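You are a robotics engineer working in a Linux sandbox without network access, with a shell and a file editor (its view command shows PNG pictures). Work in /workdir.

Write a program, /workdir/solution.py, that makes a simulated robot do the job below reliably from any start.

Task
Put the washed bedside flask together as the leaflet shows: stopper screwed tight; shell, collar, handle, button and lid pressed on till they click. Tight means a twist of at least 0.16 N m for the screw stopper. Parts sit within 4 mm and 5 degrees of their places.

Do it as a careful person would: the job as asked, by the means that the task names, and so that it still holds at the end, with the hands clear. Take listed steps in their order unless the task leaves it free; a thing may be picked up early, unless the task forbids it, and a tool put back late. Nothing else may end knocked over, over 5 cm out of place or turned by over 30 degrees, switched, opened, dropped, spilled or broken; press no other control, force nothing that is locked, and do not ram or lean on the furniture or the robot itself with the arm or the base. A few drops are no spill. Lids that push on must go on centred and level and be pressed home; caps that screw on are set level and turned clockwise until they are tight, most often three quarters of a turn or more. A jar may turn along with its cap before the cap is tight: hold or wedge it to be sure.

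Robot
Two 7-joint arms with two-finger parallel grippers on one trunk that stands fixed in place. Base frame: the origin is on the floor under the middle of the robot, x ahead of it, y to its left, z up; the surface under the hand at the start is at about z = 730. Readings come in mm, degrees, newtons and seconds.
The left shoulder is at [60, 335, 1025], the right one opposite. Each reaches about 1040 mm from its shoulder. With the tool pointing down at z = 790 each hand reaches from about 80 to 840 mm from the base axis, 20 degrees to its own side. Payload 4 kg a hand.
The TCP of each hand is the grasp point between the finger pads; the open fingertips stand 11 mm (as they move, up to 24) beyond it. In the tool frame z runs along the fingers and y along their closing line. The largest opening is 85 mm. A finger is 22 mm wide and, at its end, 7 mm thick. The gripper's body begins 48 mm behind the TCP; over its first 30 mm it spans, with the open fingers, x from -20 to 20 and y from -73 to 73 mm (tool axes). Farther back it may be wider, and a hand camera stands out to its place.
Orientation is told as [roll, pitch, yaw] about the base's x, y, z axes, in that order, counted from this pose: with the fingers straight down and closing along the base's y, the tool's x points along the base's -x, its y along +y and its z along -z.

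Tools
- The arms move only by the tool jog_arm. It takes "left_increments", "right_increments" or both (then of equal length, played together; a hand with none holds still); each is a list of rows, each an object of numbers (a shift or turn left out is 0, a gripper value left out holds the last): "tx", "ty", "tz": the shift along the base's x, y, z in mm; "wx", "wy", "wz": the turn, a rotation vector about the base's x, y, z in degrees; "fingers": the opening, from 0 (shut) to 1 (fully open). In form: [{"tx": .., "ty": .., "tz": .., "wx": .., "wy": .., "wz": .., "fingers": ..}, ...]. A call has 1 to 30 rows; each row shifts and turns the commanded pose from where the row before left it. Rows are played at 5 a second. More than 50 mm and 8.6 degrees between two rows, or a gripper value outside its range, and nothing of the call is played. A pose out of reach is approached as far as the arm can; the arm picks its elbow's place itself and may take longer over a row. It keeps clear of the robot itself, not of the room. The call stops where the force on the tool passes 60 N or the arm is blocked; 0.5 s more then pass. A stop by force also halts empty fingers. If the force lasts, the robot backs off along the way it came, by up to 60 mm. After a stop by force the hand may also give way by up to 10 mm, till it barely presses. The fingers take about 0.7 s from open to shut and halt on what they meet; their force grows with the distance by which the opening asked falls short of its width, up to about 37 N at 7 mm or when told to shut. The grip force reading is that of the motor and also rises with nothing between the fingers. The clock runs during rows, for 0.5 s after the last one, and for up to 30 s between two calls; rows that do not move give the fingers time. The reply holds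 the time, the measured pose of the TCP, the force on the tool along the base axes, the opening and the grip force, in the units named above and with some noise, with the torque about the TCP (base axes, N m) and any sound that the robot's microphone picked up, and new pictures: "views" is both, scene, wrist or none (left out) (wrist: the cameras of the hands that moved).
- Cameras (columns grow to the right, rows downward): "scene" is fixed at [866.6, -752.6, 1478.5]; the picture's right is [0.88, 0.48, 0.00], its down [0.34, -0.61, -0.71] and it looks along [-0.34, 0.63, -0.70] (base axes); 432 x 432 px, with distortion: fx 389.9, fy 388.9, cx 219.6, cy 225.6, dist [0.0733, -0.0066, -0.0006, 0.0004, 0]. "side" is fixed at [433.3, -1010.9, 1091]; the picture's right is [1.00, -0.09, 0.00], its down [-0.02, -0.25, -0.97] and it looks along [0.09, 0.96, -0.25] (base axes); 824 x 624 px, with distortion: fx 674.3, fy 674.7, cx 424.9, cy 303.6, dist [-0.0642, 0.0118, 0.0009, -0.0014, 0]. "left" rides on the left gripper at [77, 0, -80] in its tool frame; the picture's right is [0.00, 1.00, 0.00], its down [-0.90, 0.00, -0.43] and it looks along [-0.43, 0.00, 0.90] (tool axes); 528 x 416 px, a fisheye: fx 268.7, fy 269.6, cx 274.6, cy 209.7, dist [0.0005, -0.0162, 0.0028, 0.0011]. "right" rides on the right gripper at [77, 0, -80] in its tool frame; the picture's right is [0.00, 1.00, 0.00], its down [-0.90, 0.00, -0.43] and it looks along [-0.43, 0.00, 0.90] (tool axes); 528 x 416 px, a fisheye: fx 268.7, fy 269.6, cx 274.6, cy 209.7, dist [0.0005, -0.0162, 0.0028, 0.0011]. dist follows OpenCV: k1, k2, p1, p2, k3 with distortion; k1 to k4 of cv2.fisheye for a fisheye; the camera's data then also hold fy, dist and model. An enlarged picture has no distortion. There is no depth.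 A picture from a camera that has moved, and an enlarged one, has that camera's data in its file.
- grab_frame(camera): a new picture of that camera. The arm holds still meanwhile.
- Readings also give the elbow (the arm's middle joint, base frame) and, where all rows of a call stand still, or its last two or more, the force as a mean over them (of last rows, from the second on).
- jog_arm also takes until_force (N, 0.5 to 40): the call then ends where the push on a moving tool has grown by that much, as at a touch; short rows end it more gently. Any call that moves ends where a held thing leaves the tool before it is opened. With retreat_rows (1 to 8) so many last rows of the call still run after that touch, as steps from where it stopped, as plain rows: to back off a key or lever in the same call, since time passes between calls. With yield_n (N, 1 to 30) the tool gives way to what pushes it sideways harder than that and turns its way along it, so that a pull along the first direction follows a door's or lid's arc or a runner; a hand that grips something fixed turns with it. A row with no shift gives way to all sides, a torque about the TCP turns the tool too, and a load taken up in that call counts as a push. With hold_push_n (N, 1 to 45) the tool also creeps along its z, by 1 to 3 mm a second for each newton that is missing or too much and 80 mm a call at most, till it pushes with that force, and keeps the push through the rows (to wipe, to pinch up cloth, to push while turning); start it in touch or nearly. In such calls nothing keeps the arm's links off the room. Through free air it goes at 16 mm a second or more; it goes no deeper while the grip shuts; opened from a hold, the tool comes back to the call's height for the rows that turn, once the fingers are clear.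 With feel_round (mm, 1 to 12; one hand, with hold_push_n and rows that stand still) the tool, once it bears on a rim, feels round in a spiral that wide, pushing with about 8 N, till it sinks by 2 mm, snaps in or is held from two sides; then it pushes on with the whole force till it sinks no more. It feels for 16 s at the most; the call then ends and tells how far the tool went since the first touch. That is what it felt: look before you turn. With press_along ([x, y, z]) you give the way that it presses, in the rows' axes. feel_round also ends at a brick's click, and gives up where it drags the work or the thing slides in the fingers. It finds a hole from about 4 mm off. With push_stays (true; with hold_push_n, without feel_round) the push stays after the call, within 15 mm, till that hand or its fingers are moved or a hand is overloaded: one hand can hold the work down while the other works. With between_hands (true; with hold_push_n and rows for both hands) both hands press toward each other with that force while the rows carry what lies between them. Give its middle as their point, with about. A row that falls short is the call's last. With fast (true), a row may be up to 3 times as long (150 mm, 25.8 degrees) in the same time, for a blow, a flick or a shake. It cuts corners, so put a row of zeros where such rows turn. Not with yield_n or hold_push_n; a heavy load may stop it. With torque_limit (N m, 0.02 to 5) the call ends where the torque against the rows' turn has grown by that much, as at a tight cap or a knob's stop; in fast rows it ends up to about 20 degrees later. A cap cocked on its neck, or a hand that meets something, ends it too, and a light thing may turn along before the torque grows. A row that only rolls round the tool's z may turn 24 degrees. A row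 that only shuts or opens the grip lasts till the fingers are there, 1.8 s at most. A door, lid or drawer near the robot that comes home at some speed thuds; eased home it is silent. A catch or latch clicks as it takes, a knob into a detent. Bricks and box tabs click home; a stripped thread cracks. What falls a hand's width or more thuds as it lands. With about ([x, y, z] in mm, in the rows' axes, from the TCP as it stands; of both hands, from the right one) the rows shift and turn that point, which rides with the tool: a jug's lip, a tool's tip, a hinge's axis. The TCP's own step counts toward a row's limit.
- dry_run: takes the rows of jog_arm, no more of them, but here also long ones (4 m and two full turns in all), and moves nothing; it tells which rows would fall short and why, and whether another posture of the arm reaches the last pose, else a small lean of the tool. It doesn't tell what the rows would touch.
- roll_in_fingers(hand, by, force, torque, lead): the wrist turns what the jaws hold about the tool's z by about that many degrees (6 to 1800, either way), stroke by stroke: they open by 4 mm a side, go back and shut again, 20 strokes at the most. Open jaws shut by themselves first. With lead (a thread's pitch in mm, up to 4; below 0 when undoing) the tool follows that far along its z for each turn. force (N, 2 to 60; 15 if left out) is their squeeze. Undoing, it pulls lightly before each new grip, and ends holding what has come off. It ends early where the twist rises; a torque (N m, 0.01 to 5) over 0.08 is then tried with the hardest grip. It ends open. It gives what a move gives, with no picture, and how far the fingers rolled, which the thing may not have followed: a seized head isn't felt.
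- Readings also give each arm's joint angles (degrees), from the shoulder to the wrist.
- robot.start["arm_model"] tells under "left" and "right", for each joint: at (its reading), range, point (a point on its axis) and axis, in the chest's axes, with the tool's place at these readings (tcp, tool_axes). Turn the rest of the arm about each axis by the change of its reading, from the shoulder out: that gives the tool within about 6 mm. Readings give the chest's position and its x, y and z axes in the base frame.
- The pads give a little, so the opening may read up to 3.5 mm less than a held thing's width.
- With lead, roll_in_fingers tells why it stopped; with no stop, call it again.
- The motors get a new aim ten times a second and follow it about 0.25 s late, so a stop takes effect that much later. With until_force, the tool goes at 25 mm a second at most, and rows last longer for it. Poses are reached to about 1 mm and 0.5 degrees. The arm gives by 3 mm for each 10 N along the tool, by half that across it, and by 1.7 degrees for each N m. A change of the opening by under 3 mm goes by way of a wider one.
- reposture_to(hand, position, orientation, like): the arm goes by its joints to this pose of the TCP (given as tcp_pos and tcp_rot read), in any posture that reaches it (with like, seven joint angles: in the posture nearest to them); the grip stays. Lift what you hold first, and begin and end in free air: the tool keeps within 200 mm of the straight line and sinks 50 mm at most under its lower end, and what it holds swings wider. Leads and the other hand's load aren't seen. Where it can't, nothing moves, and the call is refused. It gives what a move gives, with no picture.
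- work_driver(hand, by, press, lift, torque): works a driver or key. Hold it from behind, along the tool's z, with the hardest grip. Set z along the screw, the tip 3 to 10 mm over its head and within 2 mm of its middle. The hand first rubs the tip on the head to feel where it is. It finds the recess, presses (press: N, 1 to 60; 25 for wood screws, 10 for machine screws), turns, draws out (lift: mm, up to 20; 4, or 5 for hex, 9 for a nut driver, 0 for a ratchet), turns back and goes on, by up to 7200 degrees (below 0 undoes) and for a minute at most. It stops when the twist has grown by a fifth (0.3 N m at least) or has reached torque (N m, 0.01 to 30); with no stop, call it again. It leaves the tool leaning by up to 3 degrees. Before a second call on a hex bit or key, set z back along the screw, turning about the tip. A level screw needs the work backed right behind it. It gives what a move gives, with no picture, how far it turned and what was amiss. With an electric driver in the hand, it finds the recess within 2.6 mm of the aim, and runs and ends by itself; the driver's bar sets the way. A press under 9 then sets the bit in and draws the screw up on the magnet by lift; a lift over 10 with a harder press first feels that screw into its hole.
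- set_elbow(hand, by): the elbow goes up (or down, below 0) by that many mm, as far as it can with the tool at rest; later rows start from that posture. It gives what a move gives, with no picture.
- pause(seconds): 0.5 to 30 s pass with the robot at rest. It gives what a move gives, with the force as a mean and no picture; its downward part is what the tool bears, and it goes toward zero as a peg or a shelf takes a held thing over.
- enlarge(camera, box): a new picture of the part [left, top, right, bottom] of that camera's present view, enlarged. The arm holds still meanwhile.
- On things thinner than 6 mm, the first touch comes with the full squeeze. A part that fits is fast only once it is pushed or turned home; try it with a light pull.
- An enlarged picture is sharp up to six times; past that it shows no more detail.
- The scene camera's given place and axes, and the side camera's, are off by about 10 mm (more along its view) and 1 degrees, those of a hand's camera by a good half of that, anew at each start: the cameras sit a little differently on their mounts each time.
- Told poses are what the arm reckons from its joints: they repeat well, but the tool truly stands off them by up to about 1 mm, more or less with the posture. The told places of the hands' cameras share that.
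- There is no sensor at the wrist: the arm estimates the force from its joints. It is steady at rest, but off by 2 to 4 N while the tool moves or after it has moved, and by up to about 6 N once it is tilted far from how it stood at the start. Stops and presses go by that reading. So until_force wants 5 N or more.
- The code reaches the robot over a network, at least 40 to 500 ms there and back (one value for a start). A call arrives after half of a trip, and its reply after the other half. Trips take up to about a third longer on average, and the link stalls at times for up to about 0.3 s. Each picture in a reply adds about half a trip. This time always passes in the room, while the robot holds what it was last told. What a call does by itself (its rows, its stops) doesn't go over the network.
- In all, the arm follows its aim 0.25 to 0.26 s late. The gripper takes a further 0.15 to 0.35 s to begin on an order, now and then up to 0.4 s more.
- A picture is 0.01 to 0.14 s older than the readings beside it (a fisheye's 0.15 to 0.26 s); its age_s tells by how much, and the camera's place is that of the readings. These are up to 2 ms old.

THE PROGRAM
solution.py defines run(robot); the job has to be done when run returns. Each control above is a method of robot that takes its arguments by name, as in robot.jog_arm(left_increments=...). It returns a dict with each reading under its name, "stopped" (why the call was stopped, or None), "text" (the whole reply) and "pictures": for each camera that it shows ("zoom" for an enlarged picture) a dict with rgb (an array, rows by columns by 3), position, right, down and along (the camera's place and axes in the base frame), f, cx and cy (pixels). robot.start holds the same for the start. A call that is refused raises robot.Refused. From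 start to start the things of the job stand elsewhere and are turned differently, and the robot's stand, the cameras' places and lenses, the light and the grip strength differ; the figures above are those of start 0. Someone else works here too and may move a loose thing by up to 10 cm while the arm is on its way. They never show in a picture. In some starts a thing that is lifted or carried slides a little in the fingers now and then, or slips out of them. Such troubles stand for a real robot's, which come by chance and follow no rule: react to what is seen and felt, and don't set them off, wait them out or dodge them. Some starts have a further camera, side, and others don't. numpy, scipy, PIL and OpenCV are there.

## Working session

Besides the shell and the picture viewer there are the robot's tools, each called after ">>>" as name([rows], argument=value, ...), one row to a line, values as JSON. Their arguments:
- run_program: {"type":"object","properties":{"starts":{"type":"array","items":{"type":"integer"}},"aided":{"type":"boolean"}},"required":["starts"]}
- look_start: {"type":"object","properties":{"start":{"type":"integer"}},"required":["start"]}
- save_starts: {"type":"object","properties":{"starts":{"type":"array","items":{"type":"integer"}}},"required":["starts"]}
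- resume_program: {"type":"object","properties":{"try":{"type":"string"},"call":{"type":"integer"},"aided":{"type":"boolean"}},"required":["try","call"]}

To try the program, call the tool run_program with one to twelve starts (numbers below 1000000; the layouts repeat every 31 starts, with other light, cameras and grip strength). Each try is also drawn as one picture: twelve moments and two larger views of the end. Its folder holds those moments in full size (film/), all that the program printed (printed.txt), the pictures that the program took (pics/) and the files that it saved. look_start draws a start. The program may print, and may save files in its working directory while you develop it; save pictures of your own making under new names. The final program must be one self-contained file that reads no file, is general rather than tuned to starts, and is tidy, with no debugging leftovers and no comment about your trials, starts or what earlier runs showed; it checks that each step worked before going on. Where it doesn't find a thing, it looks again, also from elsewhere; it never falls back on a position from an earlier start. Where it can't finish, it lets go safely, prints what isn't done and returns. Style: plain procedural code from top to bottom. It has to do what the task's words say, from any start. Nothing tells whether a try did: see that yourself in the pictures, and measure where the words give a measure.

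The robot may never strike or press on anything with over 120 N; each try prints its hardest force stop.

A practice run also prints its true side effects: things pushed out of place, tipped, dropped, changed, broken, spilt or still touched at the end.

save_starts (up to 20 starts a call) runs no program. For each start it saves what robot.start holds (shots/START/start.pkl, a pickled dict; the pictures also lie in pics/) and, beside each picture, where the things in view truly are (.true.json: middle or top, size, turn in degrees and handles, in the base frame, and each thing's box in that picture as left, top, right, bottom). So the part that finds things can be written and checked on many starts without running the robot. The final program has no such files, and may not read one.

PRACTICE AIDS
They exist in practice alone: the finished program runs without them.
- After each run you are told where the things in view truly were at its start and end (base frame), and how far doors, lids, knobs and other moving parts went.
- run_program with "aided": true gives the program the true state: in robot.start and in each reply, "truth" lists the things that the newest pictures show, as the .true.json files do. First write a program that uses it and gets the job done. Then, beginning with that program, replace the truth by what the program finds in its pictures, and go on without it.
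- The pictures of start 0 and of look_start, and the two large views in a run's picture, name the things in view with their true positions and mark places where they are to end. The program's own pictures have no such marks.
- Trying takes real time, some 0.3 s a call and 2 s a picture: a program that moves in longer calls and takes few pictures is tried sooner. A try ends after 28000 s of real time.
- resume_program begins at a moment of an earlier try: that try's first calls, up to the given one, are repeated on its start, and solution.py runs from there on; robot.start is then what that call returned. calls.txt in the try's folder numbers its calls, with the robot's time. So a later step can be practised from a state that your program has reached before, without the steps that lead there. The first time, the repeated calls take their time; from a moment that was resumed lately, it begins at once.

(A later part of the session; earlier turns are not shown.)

```bash
cd /workdir; wc -l src/*.py; cat src/i_job.py
```

```text
   35 src/a_head.py
  107 src/b_shapes.py
  162 src/c_geom.py
  203 src/d_vision.py
   89 src/e_motion.py
  204 src/f_survey.py
  427 src/g_plan.py
  284 src/h_travel.py
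  427 src/i_job.py
 1938 total


# ---------------------------------------------------------------- keeping track of the flask

def shift_flask(name, pose):
    """Takes over a new measure of one fitted part for all of them."""
    change = pose @ inverse(state["places"][name])
    for each in state["built"]:
        state["places"][each] = change @ state["places"][each]


def find_flask(hand, name):
    """Measures where this fitted part, and with it the flask, now stands."""
    pose = sight(hand, name, state["places"][name], 20, 30)
    if pose is None:
        state["lost"].append("flask")
        raise RuntimeError("the flask is not where it stood")
    shift_flask(name, pose)


def search_flask():
    """Looks for the flask around the place where it stood."""
    name = [each for each in state["built"] if each in ("foot", "shell", "collar")][-1]
    place = state["places"][name]
    views = look_around(middle_of(name, place), 220, wide_view)
    poses = [slide_search(views, name, frame(shift) @ place, level_grid(36, 3), 3)[0] for shift in level_grid(108, 72)]
    fits = [close_fit(views, name, [pose], 4, 180, []) for pose in poses]
    pose, share = max(fits, key=lambda fit: fit[1] * colour_match(views, name, fit[0]))
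    if share < 0.3:
        state["misses"] += 1
        raise RuntimeError("the flask is nowhere to be seen standing")
    shift_flask(name, pose)
    map_room()


# ---------------------------------------------------------------- handling the parts

def clear_rise(name, place, tool, width):
    """How far the tool has to rise from its grip for the fingertips to pass over the part."""
    return top_of(name, place) - apply(tool, finger_links(width)[0])[:, 2].min()


def grasp(hand, width, squeeze):
    set_fingers(hand, width - squeeze)
    return abs(reading(hand, "opening") - width) < 5


def fit_in_fingers(views, name, pose, others, swings=False):
    """Fits a held part that is free to slide, or also to swing; gives its pose in the tool's frame and the share."""
    tool = views[0]["tool"]
    pose, share = refine(views, name, pose, [*np.eye(3, 6), [0, 0, 0, *tool[:3, 1] * swings]], tool[:3, 3], others)
    return inverse(tool) @ pose, share


def take(hand, name, grip, width):
    """Looks at the part from close by, grips it and measures how it sits in the fingers."""
    planned = state["places"][name]
    rise = clear_rise(name, planned, planned @ grip, width)
    travel(hand, lifted(planned @ grip, rise + 25), min(85, width + 16))
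    place = sight(hand, name, planned, 14, 180)
    if place is None:
        state["lost"].append(name)
        raise RuntimeError("it is not where it was")
    state["places"][name] = place
    if np.linalg.norm(turn_of(place @ inverse(planned))) > 12:
        raise RuntimeError("it is turned differently")
    go_to(hand, lifted(place @ grip, rise + 8))
    if not (advance(hand, place @ grip, 5, 10) and grasp(hand, width, GRIPS[name][2])):
        move(hand, lifted(place @ grip, rise + 25), 10, opening=width + 16)
        state["lost"].append(name)
        raise RuntimeError("the fingers did not get it")
    tool = tool_pose(hand)
    centred = frame(tool[:3, 1] * ((tool - place @ grip)[:3, 3] @ tool[:3, 1])) @ place
    views, others = [close_view(hand, name, centred, 10)], screens(hand, name, centred)
    gripped, share = close_fit(views, name, [centred], 4, 6, others)
    state["held"][hand] = (name, inverse(tool) @ (gripped if share > 0.33 else centred))
    state["as gripped"] = fit_in_fingers(views, name, held_pose(hand), others)
    state["width"] = reading(hand, "opening")


def held_pose(hand):
    return tool_pose(hand) @ state["held"][hand][1]


def holding_at(hand, pose):
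    """The tool's pose that puts the held part at this pose."""
    return pose @ inverse(state["held"][hand][1])


def check_grip(hand):
    """Measures anew how the part sits in the fingers; tells whether that is still much as it was gripped."""
    (name, in_hand), (first, first_share) = state["held"][hand], state["as gripped"]
    tool, pose = tool_pose(hand), held_pose(hand)
    views, others = [close_view(hand, name, pose, 10)], screens(hand, name, pose)

    def slide(other):
        return np.linalg.norm((other - first) @ [0, 0, HEIGHTS[name], 1])

    def swing(other):
        return np.linalg.norm(turn_of(other @ inverse(first)))

    shifts = level_grid(14, 1)[:, [0, 2, 1]] @ tool[:3, :3].T
    guesses = [tool @ first, slide_search(views, name, tool @ first, shifts, 1.2, others)[0]]
    fits = [fit_in_fingers(views, name, guess, others, swings) for guess in guesses for swings in (False, True)]
    now, share = max(fits, key=lambda fit: fit[1] - min(slide(fit[0]), 3) / 30 - swing(fit[0]) / 30)
    shows = share > 0.55 * first_share
    if slide(now) < 2 and swing(now) < 2.5:
        pose = refine(views, name, pose, np.pad(pose[:3, :2].T, [(0, 0), (0, 3)]), others=others)[0]
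    elif shows:
        pose = tool @ now @ inverse(first) @ in_hand
    state["held"][hand] = (name, inverse(tool) @ pose)
    return shows and swing(now) < 3 and slide(now) < (3.5 if share > 0.92 * first_share else 2)


def let_go(hand, place, back=0):
    """Opens the fingers on a part that rests at this place, and takes them clear of it."""
    name = state["held"].pop(hand)[0]
    state["places"][name] = place
    set_fingers(hand, state["width"] + 12)
    if back:
        move(hand, backed(tool_pose(hand), back), 10)
    rise = max(0, clear_rise(name, place, tool_pose(hand), state["width"]))
    move(hand, lifted(tool_pose(hand), rise + 25), 15, rest=2)


def set_down(hand, goal):
    """Puts the held part down on the table. One that had fallen is to be looked over again."""
    name = state["held"][hand][0]
    stood = upright(state["places"][name])
    travel(hand, lifted(holding_at(hand, goal), 30))
    check_grip(hand)
    go_to(hand, lifted(holding_at(hand, goal), 16))
    advance(hand, lifted(holding_at(hand, goal), -5), 1.5, 6)
    let_go(hand, goal, 20 * (tool_pose(hand)[2, 2] > -0.7))
    if upright(goal):
        state["shifted"].add(name)
    if not (upright(goal) and stood):
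        state["lost"].append(name)


def viewpoint(hand, name, goal):
    """A pose beside the goal from which the camera sees the flask past the held part."""
    target = SEATS[name][1]
    top = apply(state["places"][target], [0, 0, HEIGHTS[target]])
    for share, yaw, rise in itertools.product((1, 0.75, 0.5), (0, 15, -15, 30, -30, 60, -60), (20, 50, 90, 140)):
        pose = lifted(holding_at(hand, goal @ frame(turn=(0, 0, yaw))), entry_height(name) + rise)
        ahead, eye = unit(pose[:3, 0] * [1, 1, 0]), apply(pose, [77, 0, -80])
        rays = apply(pose, load_points(hand, 0)) - eye
        shadow = np.max((eye + rays * (top[2] - eye[2]) / rays[:, 2:] - top) @ ahead)
        back = 75 if name == "handle" else np.clip(shadow + 1.1 * SOLIDS[target][-1][1], 25, 140)
        pose = frame(-share * back * ahead) @ pose
        if strain(hand, pose, 1) < np.inf and room_for(hand, pose, float(reading(hand, "opening"))) > 10:
            return pose
    raise out_of_reach(hand, holding_at(hand, goal), "there is no room to look at the flask")


def press_home(hand, name):
    """Steps the hand down till its part clicks, resists too hard or sinks too far, and then eases off."""
    idle, lowest, steps = reading(hand, "contact_force")[2], tool_pose(hand)[2, 3] - 6, 0
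    while ("snap" not in state["sounds"] and steps < 20 and tool_pose(hand)[2, 3] > lowest
           and reading(hand, "contact_force")[2] - idle < CLICK_FORCES[name]):
        nudge(hand, -1)
        steps += 1
    if steps > 1:
        nudge(hand, min(steps - 1, 2))


def insert(hand, name, yaw):
    """Lines the held part up with the flask and lets it down; tells whether it came home.

    The handle comes in from the side, since its lower arm has to pass under the collar."""
    target = SEATS[name][1]
    travel(hand, viewpoint(hand, name, seat_pose(name, state["places"][target], yaw)))
    if not check_grip(hand):
        raise RuntimeError("it has slid in the fingers")
    find_flask(hand, target)
    outlook, goal = tool_pose(hand), seat_pose(name, state["places"][target], yaw)
    seat = holding_at(hand, goal)
    entry = lifted(seat, entry_height(name))
    beside = frame(30 * (name == "handle") * goal[:3, 0]) @ entry
    way_in = [lifted(beside, max((outlook - entry)[2, 3], 10))] + [beside] * (name == "handle")
    for pose in way_in:
        move(hand, pose, 20)
    go_to(hand, entry, 10 if name == "handle" else 20)
    if advance(hand, lifted(seat, 3), 1.5, 6) and "snap" not in state["sounds"]:
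        advance(hand, lifted(seat, 1 if name in CLICK_FORCES else 0.4), 1, 6)
    short = (tool_pose(hand) - seat)[2, 3]
    home = (short < 4.5 or "snap" in state["sounds"]) if name in CLICK_FORCES else short < 3
    if home and name in CLICK_FORCES and name not in STEADIED:
        press_home(hand, name)
        home = "snap" in state["sounds"]
    if not home:
        for pose in [entry, *way_in[::-1], outlook]:
            move(hand, pose, 10)
    return home


def install(name):
    """Takes the part to the flask, or to a handier spot on the table."""
    if name not in state["places"]:
        search(name)
    place = state["places"][name]
    if on_flask(place) and name in CLICK_FORCES and "snap" in state["sounds"]:
        state["fast"].add(name)
    if on_flask(place) and (name in STEADIED or name in state["fast"] or name not in CLICK_FORCES):
        return state["built"].append(name)
    cost, hand, grip, width, goal = plan_step(name)
    if name == "foot" and upright(place) and spot_costs(name, place[None, :3, 3])[0][0] < cost + 0.7:
        return state["built"].append(name)
    if cost == np.inf:
        state["lost"].append(name)
        raise RuntimeError("neither hand can get at it")
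    work_with(hand)
    take(hand, name, grip, width)
    if not on_flask(goal):
        return set_down(hand, goal)
    yaw = heading(goal[:, 0])
    if not any(insert(hand, name, yaw) for _ in range(2)):
        state["lost"].append(name)
        raise RuntimeError("it does not go home")
    let_go(hand, seat_pose(name, state["places"][SEATS[name][1]], yaw))
    if "snap" in state["sounds"]:
        state["fast"].add(name)
    elif sight(hand, name, state["places"][name], 4, 6) is None:
        state["lost"].append(name)
        raise RuntimeError("it does not show in its place")
    state["built"].append(name)


# ---------------------------------------------------------------- fastening with two hands

@contextlib.contextmanager
def steadied(name, held):
    """Meanwhile one hand is over the named part, and the other holds the flask by its shell or collar."""
    cost, hand, holder, grip = plan_fastening(name, held)
    if cost == np.inf:
        raise RuntimeError("neither hand can hold the flask")
    screw = name == "stopper"
    work_with(hand)
    travel(hand, lifted(top_pose(hand, name, state["places"][name], 100 * screw), 30 + 12 * screw),
           PRESS_OPENING + 16 * screw)
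    travel(holder, backed(state["places"][held] @ grip, SIDE_RUN), 85)
    find_flask(hand, name)
    hold = state["places"][held] @ grip
    try:
        go_to(holder, backed(hold, 45))
        if not (advance(holder, hold, 4, 8) and grasp(holder, SIDE_GRIPS[held][0], 85)):
            raise RuntimeError(f"the fingers did not get the {held}")
        find_flask(hand, name)
        yield hand, holder
    finally:
        set_fingers(holder, 85)
        move(holder, backed(hold, SIDE_RUN), 15)
    park(holder)
    find_flask(hand, "collar")


def press_on(hand, name, holder):
    """Presses with the fingertips while the holder bears most of the load, so that the foot takes little."""
    def forces():
        return np.array([reading(hand, "contact_force")[2], -reading(holder, "contact_force")[2]])

    advance(hand, lifted(top_pose(hand, name, state["places"][name]), 2), 4, 7)
    idle, raised = forces(), dict.fromkeys(SIDES, 0)
    for _ in range(40):
        push, load = forces() - idle
        if "snap" in state["sounds"] or push > CLICK_FORCES[name]:
            break
        mover, step = (holder, 1) if load < HOLDER_LOAD - 2 else (holder, -1) if load > HOLDER_LOAD + 2 else (hand, -1)
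        nudge(mover, step)
        raised[mover] += step
    for mover in hand, holder:
        nudge(mover, -raised[mover])
    move(hand, lifted(tool_pose(hand), 30), 15, opening=PRESS_OPENING + 10)
    return "snap" in state["sounds"]


def twist_between(hand, holder, count=3):
    """The twist that the two hands put on each other, as a mean of some readings."""
    twists = []
    for _ in range(count):
        call("pause", seconds=0.5)
        twists.append((reading(hand, "ft_torque")[2] - reading(holder, "ft_torque")[2]) / 2)
    return np.mean(twists)


def turn_stopper(hand, angle, pace, **options):
    """Turns the gripped stopper clockwise along its thread; tells whether the twist stopped that."""
    stopper, spin = state["places"]["stopper"], lean_and_spin(hand, tool_pose(hand))[1]
    start, depth = aimed_pose(hand), stopper[2, 3] - TABLE - SEATS["stopper"][0]
    stopped = play(hand, [lifted(start, -min(THREAD_PITCH * turn / 360, depth)) @ frame(turn=(0, 0, turn))
                          for turn in range(pace, angle + 1, pace)], **options)
    stopper[2, 3] -= min(THREAD_PITCH * (spin - lean_and_spin(hand, tool_pose(hand))[1]) / 360, depth)
    return bool(stopped)


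def tighten(hand, holder):
    """Turns the stopper on in small steps; tells whether letting go of it takes enough twist off the hands."""
    width, idle = GRIPS["stopper"][0], twist_between(hand, holder)
    grasp(hand, width, width)
    for _ in range(12):
        turn_stopper(hand, 3, 3)
        if all(twist_between(hand, holder, count) - idle > 1.4 * TWIST for count in (1, 3)):
            break
    loaded = twist_between(hand, holder)
    set_fingers(hand, width + 12)
    return loaded - twist_between(hand, holder) > TWIST


def screw_in(hand, holder):
    """Turns the stopper stroke by stroke, and tells whether it came tight."""
    width, tight = GRIPS["stopper"][0], False
    for _ in range(10):
        go_to(hand, top_pose(hand, "stopper", state["places"]["stopper"], 100), 10)
        raise_elbow(hand)
        resists = grasp(hand, width, width) and turn_stopper(hand, 200, 8, torque_limit=TWIST)
        set_fingers(hand, width + 12)
        tight = resists and tighten(hand, holder)
        if tight:
            break
    move(hand, lifted(tool_pose(hand), 45), 15)
    return tight


def fasten(name):
    """Presses or screws a loosely fitted part home while the other hand holds the flask."""
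    with steadied(name, STEADIED[name]) as (hand, holder):
        if screw_in(hand, holder) if name == "stopper" else press_on(hand, name, holder):
            state["fast"].add(name)
    if name not in state["fast"]:
        raise RuntimeError("it does not come fast")


def press_again(name):
    """Grips a fitted part itself and presses it home; tells whether it clicked."""
    clicks, place = state["clicks"], state["places"][name]
    if name in ("shell", "collar"):
        with steadied([each for each in state["built"] if each != "handle"][-1], name) as (_, holder):
            for _ in range(3):
                nudge(holder, -(state["clicks"] == clicks))
    else:
        cost, hand, grip, width, _ = plan_move(name, standing_grips(name, True), [(0, place, 30)])
        if cost < np.inf:
            work_with(hand)
            take(hand, name, grip, width)
            press_home(hand, name)
            let_go(hand, place)
    return state["clicks"] > clicks


def refasten():
    """A joint has popped open: presses the parts that had clicked, one by one, till all joints are shut."""
    for name in CLICK_FORCES:
        if state["popped"] > 0 and name in state["fast"] and (name != "button" or "lid" not in state["built"]):
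            state["popped"] -= press_again(name)
    state["unmended"] += state["popped"]
    state["popped"] = 0


# ---------------------------------------------------------------- the job

def empty_hands():
    """After a setback: puts down what a hand still holds."""
    for hand, (name, _) in list(state["held"].items()):
        stand = state["places"][name]
        if reading(hand, "opening") < state["width"] - 2.2:
            state["places"][name] = held_pose(hand)
            del state["held"][hand]
            state["lost"].append(name)
        else:
            set_down(hand, frame(free_spots(name, 1)[0][1], turn_of(stand)) if on_flask(stand) else stand)


def find_lost():
    while state["lost"]:
        if state["lost"][-1] == "flask":
            search_flask()
        else:
            search(state["lost"][-1])
        state["lost"].pop()


def open_steps():
    """The steps still to be taken, in the leaflet's order."""
    steps = []
    for name in PARTS:
        if name not in state["built"]:
            steps.append((install, name))
        if name in STEADIED and name not in state["fast"]:
            steps.append((fasten, name))
    return steps


def assemble():
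    """Takes the open steps one by one, and recovers from setbacks as long as there are tries left."""
    troubles, tries = (RuntimeError, ValueError, LookupError, state["robot"].Refused), dict.fromkeys(PARTS, 0)
    while (open_steps() or state["popped"] or state["lost"]) and max(tries.values()) < TRIES and state["misses"] < 3:
        step, name = (open_steps() or [(None, "lid")])[0]
        tries[name] += 1
        try:
            empty_hands()
            find_lost()
            if "known" not in state:
                survey()
            elif state["popped"]:
                refasten()
            else:
                step(name)
        except troubles as trouble:
            print(f"{name}: {trouble}")
    with contextlib.suppress(*troubles):
        empty_hands()
    for hand in SIDES:
        with contextlib.suppress(*troubles):
            park(hand)


def run(robot):
    state.update({"robot": robot, "readings": robot.start, "aim": {}, "sounds": [], "clicks": 0, "popped": 0,
                  "mount": {hand: np.eye(4) for hand in SIDES}, "white": {}, "room": np.full((1, 1, 1), 1000.0),
                  "places": {}, "held": {}, "built": [], "fast": set(), "shifted": set(), "lost": [], "unmended": 0,
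                  "misses": 0, "shunned": {hand: [] for hand in SIDES}})
    assemble()
    undone = [f"find the {name}" for name in state["lost"]]
    undone += [f"{step.__name__} the {name}" for step, name in open_steps()]
    undone += ["shut a joint that has popped open"] * (state["popped"] + state["unmended"] > 0)
    print("Not done: " + ", ".join(undone) if undone else "The flask is put together.")
```

```bash
cd /workdir; cat dev/calls.sh; grep -n -i "pop\|snap\|did not get\|slid\|left the tool" runs/040_start126/dev.txt | cut -c1-220 | head -30; echo; grep -n -i "pop\|snap\|did not get\|slid\|left the tool" runs/040_start123/dev.txt | cut -c1-220 | head; echo;  grep -n -i "pop\|snap\|did not get\|slid\|left the tool\|turned diff" runs/040_start120/dev.txt | cut -c1-220 | head -30
```

```text
#!/bin/sh
# sh dev/calls.sh RUN fromcall tocall [width]
awk -F'[[ ]' -v a=$2 -v b=$3 '$2>=a && $2<=b' runs/$1/dev.txt | sed -E "s/J \[[^]]*\]//; s/\{'until_force': ([0-9]+)\}/uf\1/; s/stopped in row ([0-9]+) \([a-z ]*\): /STOP\1 /; s/the force on the tool changed by/F+/; s/; the commanded pose.*//; s/ +/ /g; s/, /,/g" | cut -c1-${4:-170}
95:[71 156s]     jog l 1  [434.8, 43.3, 877.8] [-0.1, 0.0, -135.0] F [-0.2, 1.4, 3.8] Tz -0.02 op 71.3 31.2 J [ 46  32  13  96  -9  53 -74] heard: snap
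167:[139 300s]     jog r 6 {'until_force': 6} [434.6, 41.9, 955.4] [0.1, 20.2, -104.9] F [-0.3, 0.5, 2.2] Tz 0.26 op 56.7 30.5 J [ 17  27 -30  97   4  42  31] heard: snap, pop stopped in row 6 (right hand): the force on 
171:[141 304s] TROUBLE POP
180:[149 328s]     jog r 3  [434.0, 33.4, 859.5] [0.7, -74.9, 91.1] F [-1.2, -0.3, 1.6] Tz 0.15 op 70.7 31.6 J [  0  59 -13 116 -92  63  -6] heard: snap
221:[188 405s]     jog l 1  [437.2, 116.7, 925.3] [0.0, 0.2, 87.1] F [-0.1, 1.9, 5.3] Tz 0.14 op 18.0 32.0 J [ 20  25 -12  99   6  56  58] heard: snap
232:[196 420s] TROUBLE strainer: the fingers did not get it
246:[210 457s]     jog r 28  [634.6, -39.9, 852.4] [0.3, 46.2, -108.6] F [0.4, -0.5, 1.6] Tz 0.27 op 0.0 24.4 J [-12  53 -35  93 -40  22 100] stopped in row 15 (right hand): the held thing left the tool; the commanded po
247:[210 457s] TROUBLE strainer: stopped in row 15 (right hand): the held thing left the tool; the commanded pose is now the measured one
433:[396 796s]     jog l 1  [433.0, 41.9, 999.7] [-0.2, 0.2, -134.8] F [-1.1, -0.7, 3.8] Tz 0.16 op 22.0 31.8 J [ 47  24  15  84  -6  72 -77] heard: snap
480:[440 872s]     jog l 1  [433.6, 42.0, 1014.4] [0.2, 0.4, 141.8] F [-1.3, 0.4, 11.3] Tz -0.04 op 45.9 1.1 J [39 23  3 83 -1 74  2] heard: snap

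97:[73 198s]     jog l 1  [514.6, -42.8, 878.3] [0.0, 0.2, 45.3] F [1.6, 1.1, 3.7] Tz -0.06 op 70.3 24.1 J [ 31  47 -17  68  13  66  87] heard: snap
162:[132 341s] TROUBLE collar: the fingers did not get it
209:[181 525s]     jog r 1  [514.4, -50.8, 862.7] [-0.2, -74.9, 95.6] F [-1.6, -2.4, -8.9] Tz -0.29 op 71.1 23.7 J [  1  60   5  98 -80  82 -21] heard: snap
233:[204 572s]     jog l 1  [567.1, 10.9, 927.6] [-0.1, 0.9, 45.1] F [1.7, 0.3, 5.0] Tz 0.05 op 17.9 23.6 J [ 24  46 -17  60  12  75  96] heard: snap
361:[327 849s]     jog r 1  [513.5, -43.1, 1000.0] [-0.2, 0.0, 120.0] F [-1.0, 1.8, 3.2] Tz 0.01 op 21.6 24.2 J [ 39  33  12  70  -7  78 -87] heard: snap
407:[370 936s]     jog l 1  [513.0, -43.0, 1015.2] [-0.1, 0.5, 140.2] F [1.8, 0.7, 12.5] Tz 0.07 op 46.8 1.4 J [ 34  41 -11  54   8  86  -4] heard: snap

80:[57 130s]     jog l 1  [380.3, 49.9, 878.2] [-0.1, 0.0, -135.2] F [-0.5, 1.3, 2.4] Tz -0.08 op 70.7 41.4 J [ 50  27  13 105  -8  48 -78] heard: snap
143:[114 254s] TROUBLE collar: it is turned differently
179:[147 333s]     jog r 1  [381.0, 41.8, 862.1] [-0.2, -75.0, 100.1] F [-3.3, 3.0, -8.8] Tz -0.6 op 71.0 41.5 J [  2  58 -14 118 -87  63  -6] heard: snap
197:[164 370s] GRIP handle SLID 0.76 [0.67, 0.69, 0.67, 0.69] d [-1.  -0.4  2.5] -0.0 
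198:[164 370s] TROUBLE handle: it has slid in the fingers
213:[178 400s] GRIP handle SLID 0.74 [0.67, 0.67, 0.64, 0.67] d [-0.7 -0.2  2. ] -0.0 
214:[178 400s] TROUBLE handle: it has slid in the fingers
231:[194 432s] GRIP handle SLID 0.76 [0.73, 0.77, 0.73, 0.7] d [-2.2  0.5  4. ] -0.0 
232:[194 432s] TROUBLE handle: it has slid in the fingers
234:[196 438s] GRIP handle SLID 0.76 [0.73, 0.73, 0.73, 0.73] d [-2.   0.4  3.6] -0.0 
247:[208 461s] GRIP handle SLID 0.75 [0.68, 0.68, 0.69, 0.69] d [-4.3 -0.4  8.6] 0.0 
248:[208 461s] TROUBLE handle: it has slid in the fingers
250:[210 467s] GRIP handle SLID 0.75 [0.77, 0.77, 0.77, 0.77] d [-3.5  0.2  5.8] -0.0 
262:[221 488s]     jog r 23  [465.8, -85.8, 939.1] [0.1, 29.2, -95.9] F [-0.5, 3.1, 0.2] Tz -0.16 op 0.0 32.9 J [-12  27 -36 107 -17  39  78] stopped in row 16 (right hand): the held thing left the tool; the commanded po
263:[221 488s] TROUBLE handle: stopped in row 16 (right hand): the held thing left the tool; the commanded pose is now the measured one
288:[250 593s] GRIP handle SLID 0.6 [0.63, 0.65, 0.63, 0.71] d [ 0.3 -0.1  2.6] -0.6 
357:[336 853s]     jog l 1  [381.1, -25.4, 925.1] [0.1, 0.3, -88.7] F [-0.1, 0.2, 3.1] Tz 0.1 op 17.8 42.0 J [  63   30   24   91  -13   62 -128] heard: snap
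523:[497 1102s]     jog r 25  [549.7, -12.5, 859.9] [-0.3, 0.3, -169.7] F [-0.1, 1.8, 2.9] Tz 0.02 op 0.0 34.0 J [ 39  46  12  72 -10  62 -16] stopped in row 15 (right hand): the held thing left the tool; the commanded p
524:[497 1102s] TROUBLE button: stopped in row 15 (right hand): the held thing left the tool; the commanded pose is now the measured one
575:[552 1216s]     jog r 1  [378.5, 50.8, 999.8] [0.0, 0.1, 149.8] F [0.8, 2.5, 3.3] Tz -0.09 op 22.0 41.7 J [ 62  28  19  79  -9  74 -72] heard: snap
586:[562 1240s]     jog r 29  [675.0, -135.7, 811.5] [-0.2, 18.9, 162.5] F [0.2, 5.7, 0.9] Tz -0.03 op 0.0 31.0 J [ 34  50  19  80  -4  37 -37] stopped in row 10 (right hand): the held thing left the tool; the commanded 
587:[562 1240s] TROUBLE lid: stopped in row 10 (right hand): the held thing left the tool; the commanded pose is now the measured one
673:[654 1421s]     jog r 1  [378.2, 50.3, 1014.9] [0.0, 0.4, -129.3] F [-0.3, 0.0, 11.4] Tz 0.09 op 46.9 2.3 J [46 27 -6 77  3 76 -2] heard: snap
```

```bash
cd /workdir; cat src/a_head.py src/b_shapes.py src/e_motion.py
```

```text
"""Puts the bedside flask together with two arms and their hand cameras.

Lengths are in mm and angles in degrees. Poses are 4 x 4 matrices in the base frame. A part's own
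frame lies in the middle of its underside, with z up.
"""
import contextlib
import functools
import heapq
import itertools
import math
import re

import cv2
import numpy as np
from scipy import ndimage
from scipy.spatial.transform import Rotation

TABLE = 730.0
SIDES = {"left": 1, "right": -1}
SHOULDERS = {hand: np.array([60.0, 335 * side, 1025]) for hand, side in SIDES.items()}
PARKING = {hand: np.array([450.0, 450 * side, 1060]) for hand, side in SIDES.items()}
UPPER_ARM, FOREARM, TOOL_LENGTH = 421.0, 314.0, 310.0
DOWN = np.diag([-1.0, 1.0, -1.0, 1.0])

# The stretch of table that is searched: its corner, and its tiles with their side and search step.
CORNER, TILES, TILE, STEP = np.array([130.0, -680.0, TABLE]), (6, 8), 160, 4
# Where the left hand looks over the table from: x, y, z, spin and tilt. The right hand mirrors it.
OUTLOOKS = [(460, 60, 1120, -145, 0), (600, 140, 1090, -95, 20), (480, -30, 1110, -35, 15),
            (620, 120, 1090, 25, 20), (560, 330, 1110, 90, 0)]
# How far from their expected places edges are looked for, round by round, in fitting a roughly known pose.
LONG_REACHES = (3, 2, 1.5, 1, 0.6, 0.4)

# All that the program knows about the robot, the parts and the progress of the job.
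state = {}

# Outlines of the round parts: (radius, height, 1 where that corner shows as an edge, 2 if only from near).
PROFILES = {
    "foot": [(0, 0, 0), (38.8, 0, 1), (38.9, 12, 1), (32.5, 12, 0), (33.2, 19, 0), (31, 23, 1),
             (23.3, 23, 1), (21.6, 21, 0), (21.6, 11.5, 1), (0, 11.5, 0)],
    "cushion": [(7, 9, 0), (8.2, 0, 1), (19.7, 0, 2), (20.9, 2, 1), (20.6, 23.5, 1), (9.9, 24, 1), (7.2, 19, 0),
                (7, 9, 0)],
    "shell": [(35, 0, 0), (35.8, 0, 1), (35.8, 150, 1), (34.8, 150, 1), (35, 0, 0)],
    "liner": [(0, 0, 0), (25, 0, 0), (31.7, 10.5, 1), (31.7, 112, 0), (26, 120.5, 1), (18.3, 120.5, 0),
              (18.3, 162.6, 2), (16, 162.6, 1), (16, 120, 0), (0, 10, 0)],
    "spacer": [(20, 9, 0), (20, 0, 1), (32, 0, 0), (32.7, 1.2, 1), (32.9, 6.1, 1), (25.7, 6.1, 1), (25.7, 18.6, 0),
               (25.1, 19.5, 1), (19.9, 19.5, 1), (20, 9, 0)],
    "seal": [(19.5, 11, 0), (20.8, 0, 1), (22.8, 0, 1), (22.9, 13, 0), (22, 14.5, 1), (15.7, 14.5, 1),
             (15.7, 11, 0), (19.5, 11, 0)],
    "collar": [(37, 0, 0), (38.8, 0, 1), (39.3, 25.5, 0), (28.5, 44, 0), (28.8, 63.6, 1), (24.9, 63.6, 1),
               (23.5, 62, 0), (23.5, 55.6, 0), (16.4, 55.6, 1), (15.3, 48, 0), (37, 20, 0), (37, 0, 0)],
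    "strainer": [(0, 0, 0), (13, 0, 0), (14.6, 2.3, 1), (14.6, 50, 0), (18.8, 50, 1), (18.8, 66, 0),
                 (17.6, 67.6, 1), (12.8, 67.6, 1), (12.8, 2, 0), (0, 2, 0)],
    "stopper": [(0, 19.5, 0), (19.3, 19.5, 1), (19.3, 3.4, 2), (20.3, 0, 1), (22.3, 0, 2), (22.9, 1.4, 1),
                (22.9, 32, 0), (21.8, 34, 1), (9, 34, 1), (7.5, 22, 0), (0, 22, 0)],
    "button": [(0, 0, 0), (6.2, 0, 1), (7.6, 3.6, 0), (7.6, 9.6, 0), (10.8, 9.6, 1), (10.8, 20, 0),
               (9.1, 22, 1), (0, 22, 0)],
    "lid": [(0, 42, 0), (23.8, 42, 1), (23.3, 5.4, 2), (25.7, 0, 1), (28.9, 0, 1), (29, 44.7, 1), (27, 47, 1),
            (18.4, 47, 2), (16, 47, 2), (0, 47, 0)],
}
# Square features: lowest and highest x, y, z.
BOXES = {
    "handle": [(-20.8, -8.8, 107, 25.1, 8.8, 115.6), (14.6, -8.7, 9, 24.9, 8.7, 107),
               (-24.3, -8.8, 1.5, 25.1, 8.8, 9), (-20.6, -6, 89, -12.6, 6, 107)],
    "collar": [(38.8, -9.4, 8.8, 53.8, 9.4, 29.8)],
}
# Further edges, each also mirrored in y: the collar's spout and socket, and the pads of the open fingers.
LINES = {
    "collar": [(-27, 10.7, 63.6, -46, 5.6, 63.6), (-28, 8, 63.6, -45.5, 3.2, 63.6),
               (40.6, 7.8, 29.8, 52.1, 7.8, 29.8), (40.6, 0, 29.8, 40.6, 7.8, 29.8),
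               (52.1, 0, 29.8, 52.1, 7.8, 29.8)],
    "fingers": [(9.2, 45.4, -25.6, 9.2, 45.4, 9.7), (9.2, 50.9, -25.6, 9.2, 50.9, 9.7),
                (9.2, 42.6, 9.7, 9.2, 50.9, 9.7), (9.2, 45.4, -25.6, 9.2, 50.9, -25.6),
                (9.2, 42.6, 9.7, -10.2, 42.6, 9.7), (-10.2, 42.6, 9.7, -10.2, 42.6, -25.6)],
}
# Upright cylinders that enclose each part: middle along x, radius, bottom, top.
SOLIDS = {
    "foot": [(0, 39, 0, 23)], "cushion": [(0, 21, 0, 24)], "shell": [(0, 36, 0, 150)],
    "liner": [(0, 32, 0, 120), (0, 18.5, 0, 162.6)], "spacer": [(0, 33, 0, 6), (0, 26, 0, 19.5)],
    "seal": [(0, 23, 0, 14.5)], "collar": [(0, 39.5, 0, 33), (46, 11, 9, 30), (-37, 10, 45, 63.6), (0, 29, 0, 63.6)],
    "handle": [(-16, 11, 0, 116), (0, 11, 0, 116), (16, 11, 0, 116.5)], "strainer": [(0, 19, 0, 67.6)],
    "stopper": [(0, 23, 0, 34)], "button": [(0, 11, 0, 22)], "lid": [(0, 29, 0, 47)],
}
PARTS = list(SOLIDS)
HEIGHTS = {name: solids[-1][3] for name, solids in SOLIDS.items()}
RADII = {name: max(abs(x) + radius for x, radius, _, _ in solids) for name, solids in SOLIDS.items()}

# How each part is gripped: its width there, how far the fingertips go below its top, and the squeeze.
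GRIPS = {
    "foot": (66, 9, 66), "cushion": (42, 10, 5), "shell": (71.5, 30, 12), "liner": (37, 26, 12),
    "spacer": (51.5, 10, 6), "seal": (45.5, 12, 3), "collar": (57.6, 17, 58), "handle": (17.6, 22, 46),
    "strainer": (37.6, 8, 38), "stopper": (45.8, 20, 46), "button": (21.6, 9, 22), "lid": (58, 25, 58),
}
# Where a fallen part can be gripped: its width, the x and z of that place, and the part's axis that is spanned.
GIRTHS = {
    "foot": [(77.8, 0, 6, "round"), (77.8, 0, 3, "round")],
    "cushion": [(42, 0, 13, "round"), (42, 0, 7, "round"), (24, 0, 12, "z")],
    "shell": [(71.5, 0, z, "round") for z in (115, 135, 70, 25)],
    "liner": [(63.6, 0, 95, "round"), (36.6, 0, 148, "round"), (63.6, 0, 60, "round"), (63.6, 0, 25, "round")],
    "spacer": [(65.6, 0, 4, "round")],
    "seal": [(45.5, 0, 8, "round"), (45.5, 0, 4, "round"), (14.5, 0, 7.2, "z")],
    "collar": [(78.2, 0, 14, "round"), (57.6, 0, 54, "round")],
    "handle": [*[(width, 19.8, z, axis) for z in (66, 85, 35) for width, axis in ((17.6, "y"), (10.3, "x"))],
               (17.6, -8, 111, "y"), (17.6, 8, 6, "y"), (49.4, 0.4, 5, "x"), (46, 2, 104, "x"), (7.5, -8, 5.2, "z")],
    "strainer": [(37.6, 0, 58, "round"), (37.6, 0, 54, "round"), (29.2, 0, 25, "round"), (67.6, 0, 33.8, "z")],
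    "stopper": [(45.8, 0, 19, "round"), (45.8, 0, 10, "round"), (34, 0, 17, "z")],
    "button": [(21.6, 0, 15, "round"), (21.6, 0, 12, "round"), (22, 0, 11, "z")],
    "lid": [(58, 0, 26, "round"), (58, 0, 14, "round"), (47, 0, 23.5, "z")],
}
SPAN_TURNS = {"round": [(0, 0, turn) for turn in range(0, 360, 15)], "x": [(0, 0, 90), (0, 0, 270)],
              "y": [(0, 0, 0), (0, 0, 180)], "z": [(90, 0, 0), (270, 0, 0)]}
# Spots on the finger pads for such a grip: how far from the tip, and how far aside.
PAD_SPOTS = [(9, 0), (4, 0), (4, 6), (4, -6), (1, 0)]
# How each part may rest on the table: its tilt, and its roll about its own axis.
RESTS = {name: [(0, 0), (tilt, 0), (180, 0)] for name, tilt in {
    "foot": 90, "cushion": 90, "spacer": 118, "seal": 90, "strainer": 85, "stopper": 90, "lid": 90}.items()}
RESTS.update(shell=[(0, 0), (90, 0)], liner=[(0, 0), (90, 0)], button=[(0, 0), (90, 0), (68, 0), (180, 0)],
             collar=[(0, 0), (106, 57), (106, -57), (180, 0)],
             handle=[(0, 0), (90, 0), (90, 90), (90, 180), (90, -90), (180, 0)])
# The colour along the outlines of those parts that are not grey: logarithms of red and of blue over green.
TINTS = {"foot": (-0.09, 0.25), "spacer": (0.16, -0.25), "seal": (0.44, -0.13), "collar": (-0.09, 0.25),
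         "handle": (-0.06, 0.17), "strainer": (0.07, -0.22), "button": (0.5, -0.04)}
# Height of each part's underside in the finished flask, and the part that it is lined up with.
SEATS = {
    "cushion": (12, "foot"), "shell": (12, "foot"), "liner": (36, "shell"), "spacer": (156.7, "liner"),
    "seal": (187.5, "liner"), "collar": (152, "shell"), "handle": (75.5, "collar"), "strainer": (158.3, "collar"),
    "stopper": (208.5, "collar"), "button": (232.3, "stopper"), "lid": (216, "button"),
}
# The hardest push, in newtons, for each part that has to click.
CLICK_FORCES = {"shell": 18, "collar": 18, "handle": 9, "button": 14, "lid": 26}
# Parts that are laid on loosely and then fastened from above, and what the other hand holds meanwhile.
STEADIED = {"collar": "shell", "stopper": "collar", "lid": "collar"}
# How the flask is held from the side: the width and the height of the grip, and the tilts of the tool.
SIDE_GRIPS = {"shell": (71.5, 115, -60, -75, 80), "collar": (78.2, 14, -75, -88, 90)}
HANDLE_OFFSET = 62.9  # from the flask's axis to the handle's middle
THREAD_DEPTH, THREAD_PITCH = 6.0, 4.0
TWIST = 0.24  # N m that count as tight, with a margin for the error of the reading
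SIDE_RUN = 70.0  # the straight run of the hand that holds the flask
HOLDER_LOAD = 12.0  # newtons that this hand bears while the other presses
PRESS_OPENING = 46.0  # between the fingertips that press
REGRIP_COST = 2.0  # of putting a part down to grip it anew
TRIES = 14  # for each part


# ---------------------------------------------------------------- moving the arms

def call(control, **arguments):
    """Calls the robot, and keeps its newest readings and the sounds that it heard."""
    reply = getattr(state["robot"], control)(**arguments)
    if "left_tcp_pos" in reply:
        state["readings"] = reply
    for line in reply["text"].splitlines():
        if line.startswith("heard"):
            state["sounds"] += re.findall(r"snap|click|pop|crack|thud", line)
            state["clicks"] += line.count("snap")
            state["popped"] += line.count("pop")
    return reply


def reading(hand, name):
    return np.array(state["readings"][f"{hand}_{name}"], float)


def tool_pose(hand):
    turn = Rotation.from_euler("xyz", reading(hand, "tcp_rot"), degrees=True)
    return frame(reading(hand, "tcp_pos"), turn.as_rotvec(degrees=True)) @ DOWN


def hand_pose(position, yaw, tilt=0):
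    """A tool pose whose fingers point down, swung by tilt toward the camera's side."""
    return frame(position, (0, 0, yaw)) @ frame(turn=(0, tilt, 0)) @ DOWN


def bearing(hand, position):
    return heading(position[:2] - SHOULDERS[hand][:2])


def middle_yaw(hand, pose):
    """The tool's yaw in the middle of the wrist's range."""
    return bearing(hand, apply(pose, [0, 0, -TOOL_LENGTH])) + 180


def lean_and_spin(hand, pose):
    """The tool's swing away from straight down, and its yaw counted from the middle yaw."""
    lean = unit(np.cross([0, 0, -1], pose[:3, 2])) * lean_of(pose)
    return lean, wrap(heading(-(frame(turn=-lean) @ pose)[:, 0]) - middle_yaw(hand, pose))


def way(hand, start, end, pace=45.0):
    """Poses from start to end, a row apart, that never wind the wrist through its stop."""
    (lean0, spin0), (lean1, spin1) = lean_and_spin(hand, start), lean_and_spin(hand, end)
    yaw0, yaw1 = spin0 + middle_yaw(hand, start), spin1 + middle_yaw(hand, end)
    shift, swing = end[:3, 3] - start[:3, 3], np.linalg.norm(lean1 - lean0)
    angle = np.sqrt(swing ** 2 + (yaw1 - yaw0) ** 2 + swing * abs(yaw1 - yaw0))
    count = int(max(np.linalg.norm(shift) / pace, angle / 8)) + 1
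    return [frame(start[:3, 3] + t * shift, lean0 + t * (lean1 - lean0))
            @ hand_pose((0, 0, 0), yaw0 + t * (yaw1 - yaw0)) for t in np.arange(1, count + 1) / count]


def aimed_pose(hand):
    """The pose that the arm aims at. It rounds its aim, so only part of a small miss is a true one."""
    aim, tool = state["aim"].get(hand, tool_pose(hand)), tool_pose(hand)
    miss, rounding = np.array([*(tool - aim)[:3, 3], *turn_of(tool @ inverse(aim))]), np.repeat([0.5, 0.25], 3)
    return moved(aim, miss - np.clip(0.7 * miss, -rounding, rounding), aim[:3, 3])


def play(hand, poses, opening=None, rest=0, **options):
    """Leads the tool through the poses, and gives the reason if it was stopped."""
    aim, rows = aimed_pose(hand), []
    for pose in poses:
        step = np.round([*(pose - aim)[:3, 3], *turn_of(pose @ inverse(aim))], 1)
        rows.append(dict(zip(("tx", "ty", "tz", "wx", "wy", "wz"), step.tolist())))
        aim = moved(aim, step, aim[:3, 3])
    state["aim"][hand] = aim
    rows += [{"tx": 0.0} for _ in range(rest)]
    if opening is not None:
        rows[0]["fingers"] = float(np.clip(opening / 85, 0, 1))
    for first in range(0, len(rows), 30):
        stopped = call("jog_arm", **{f"{hand}_increments": rows[first:first + 30]}, **options)["stopped"]
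        if stopped:
            return stopped
    return None


def nudge(hand, height):
    """Shifts the arm's aim up or down, whether or not the tool can follow."""
    call("jog_arm", **{f"{hand}_increments": [{"tz": float(height)}]})


def move(hand, pose, pace=45.0, **options):
    return play(hand, way(hand, tool_pose(hand), pose, pace), **options)
```

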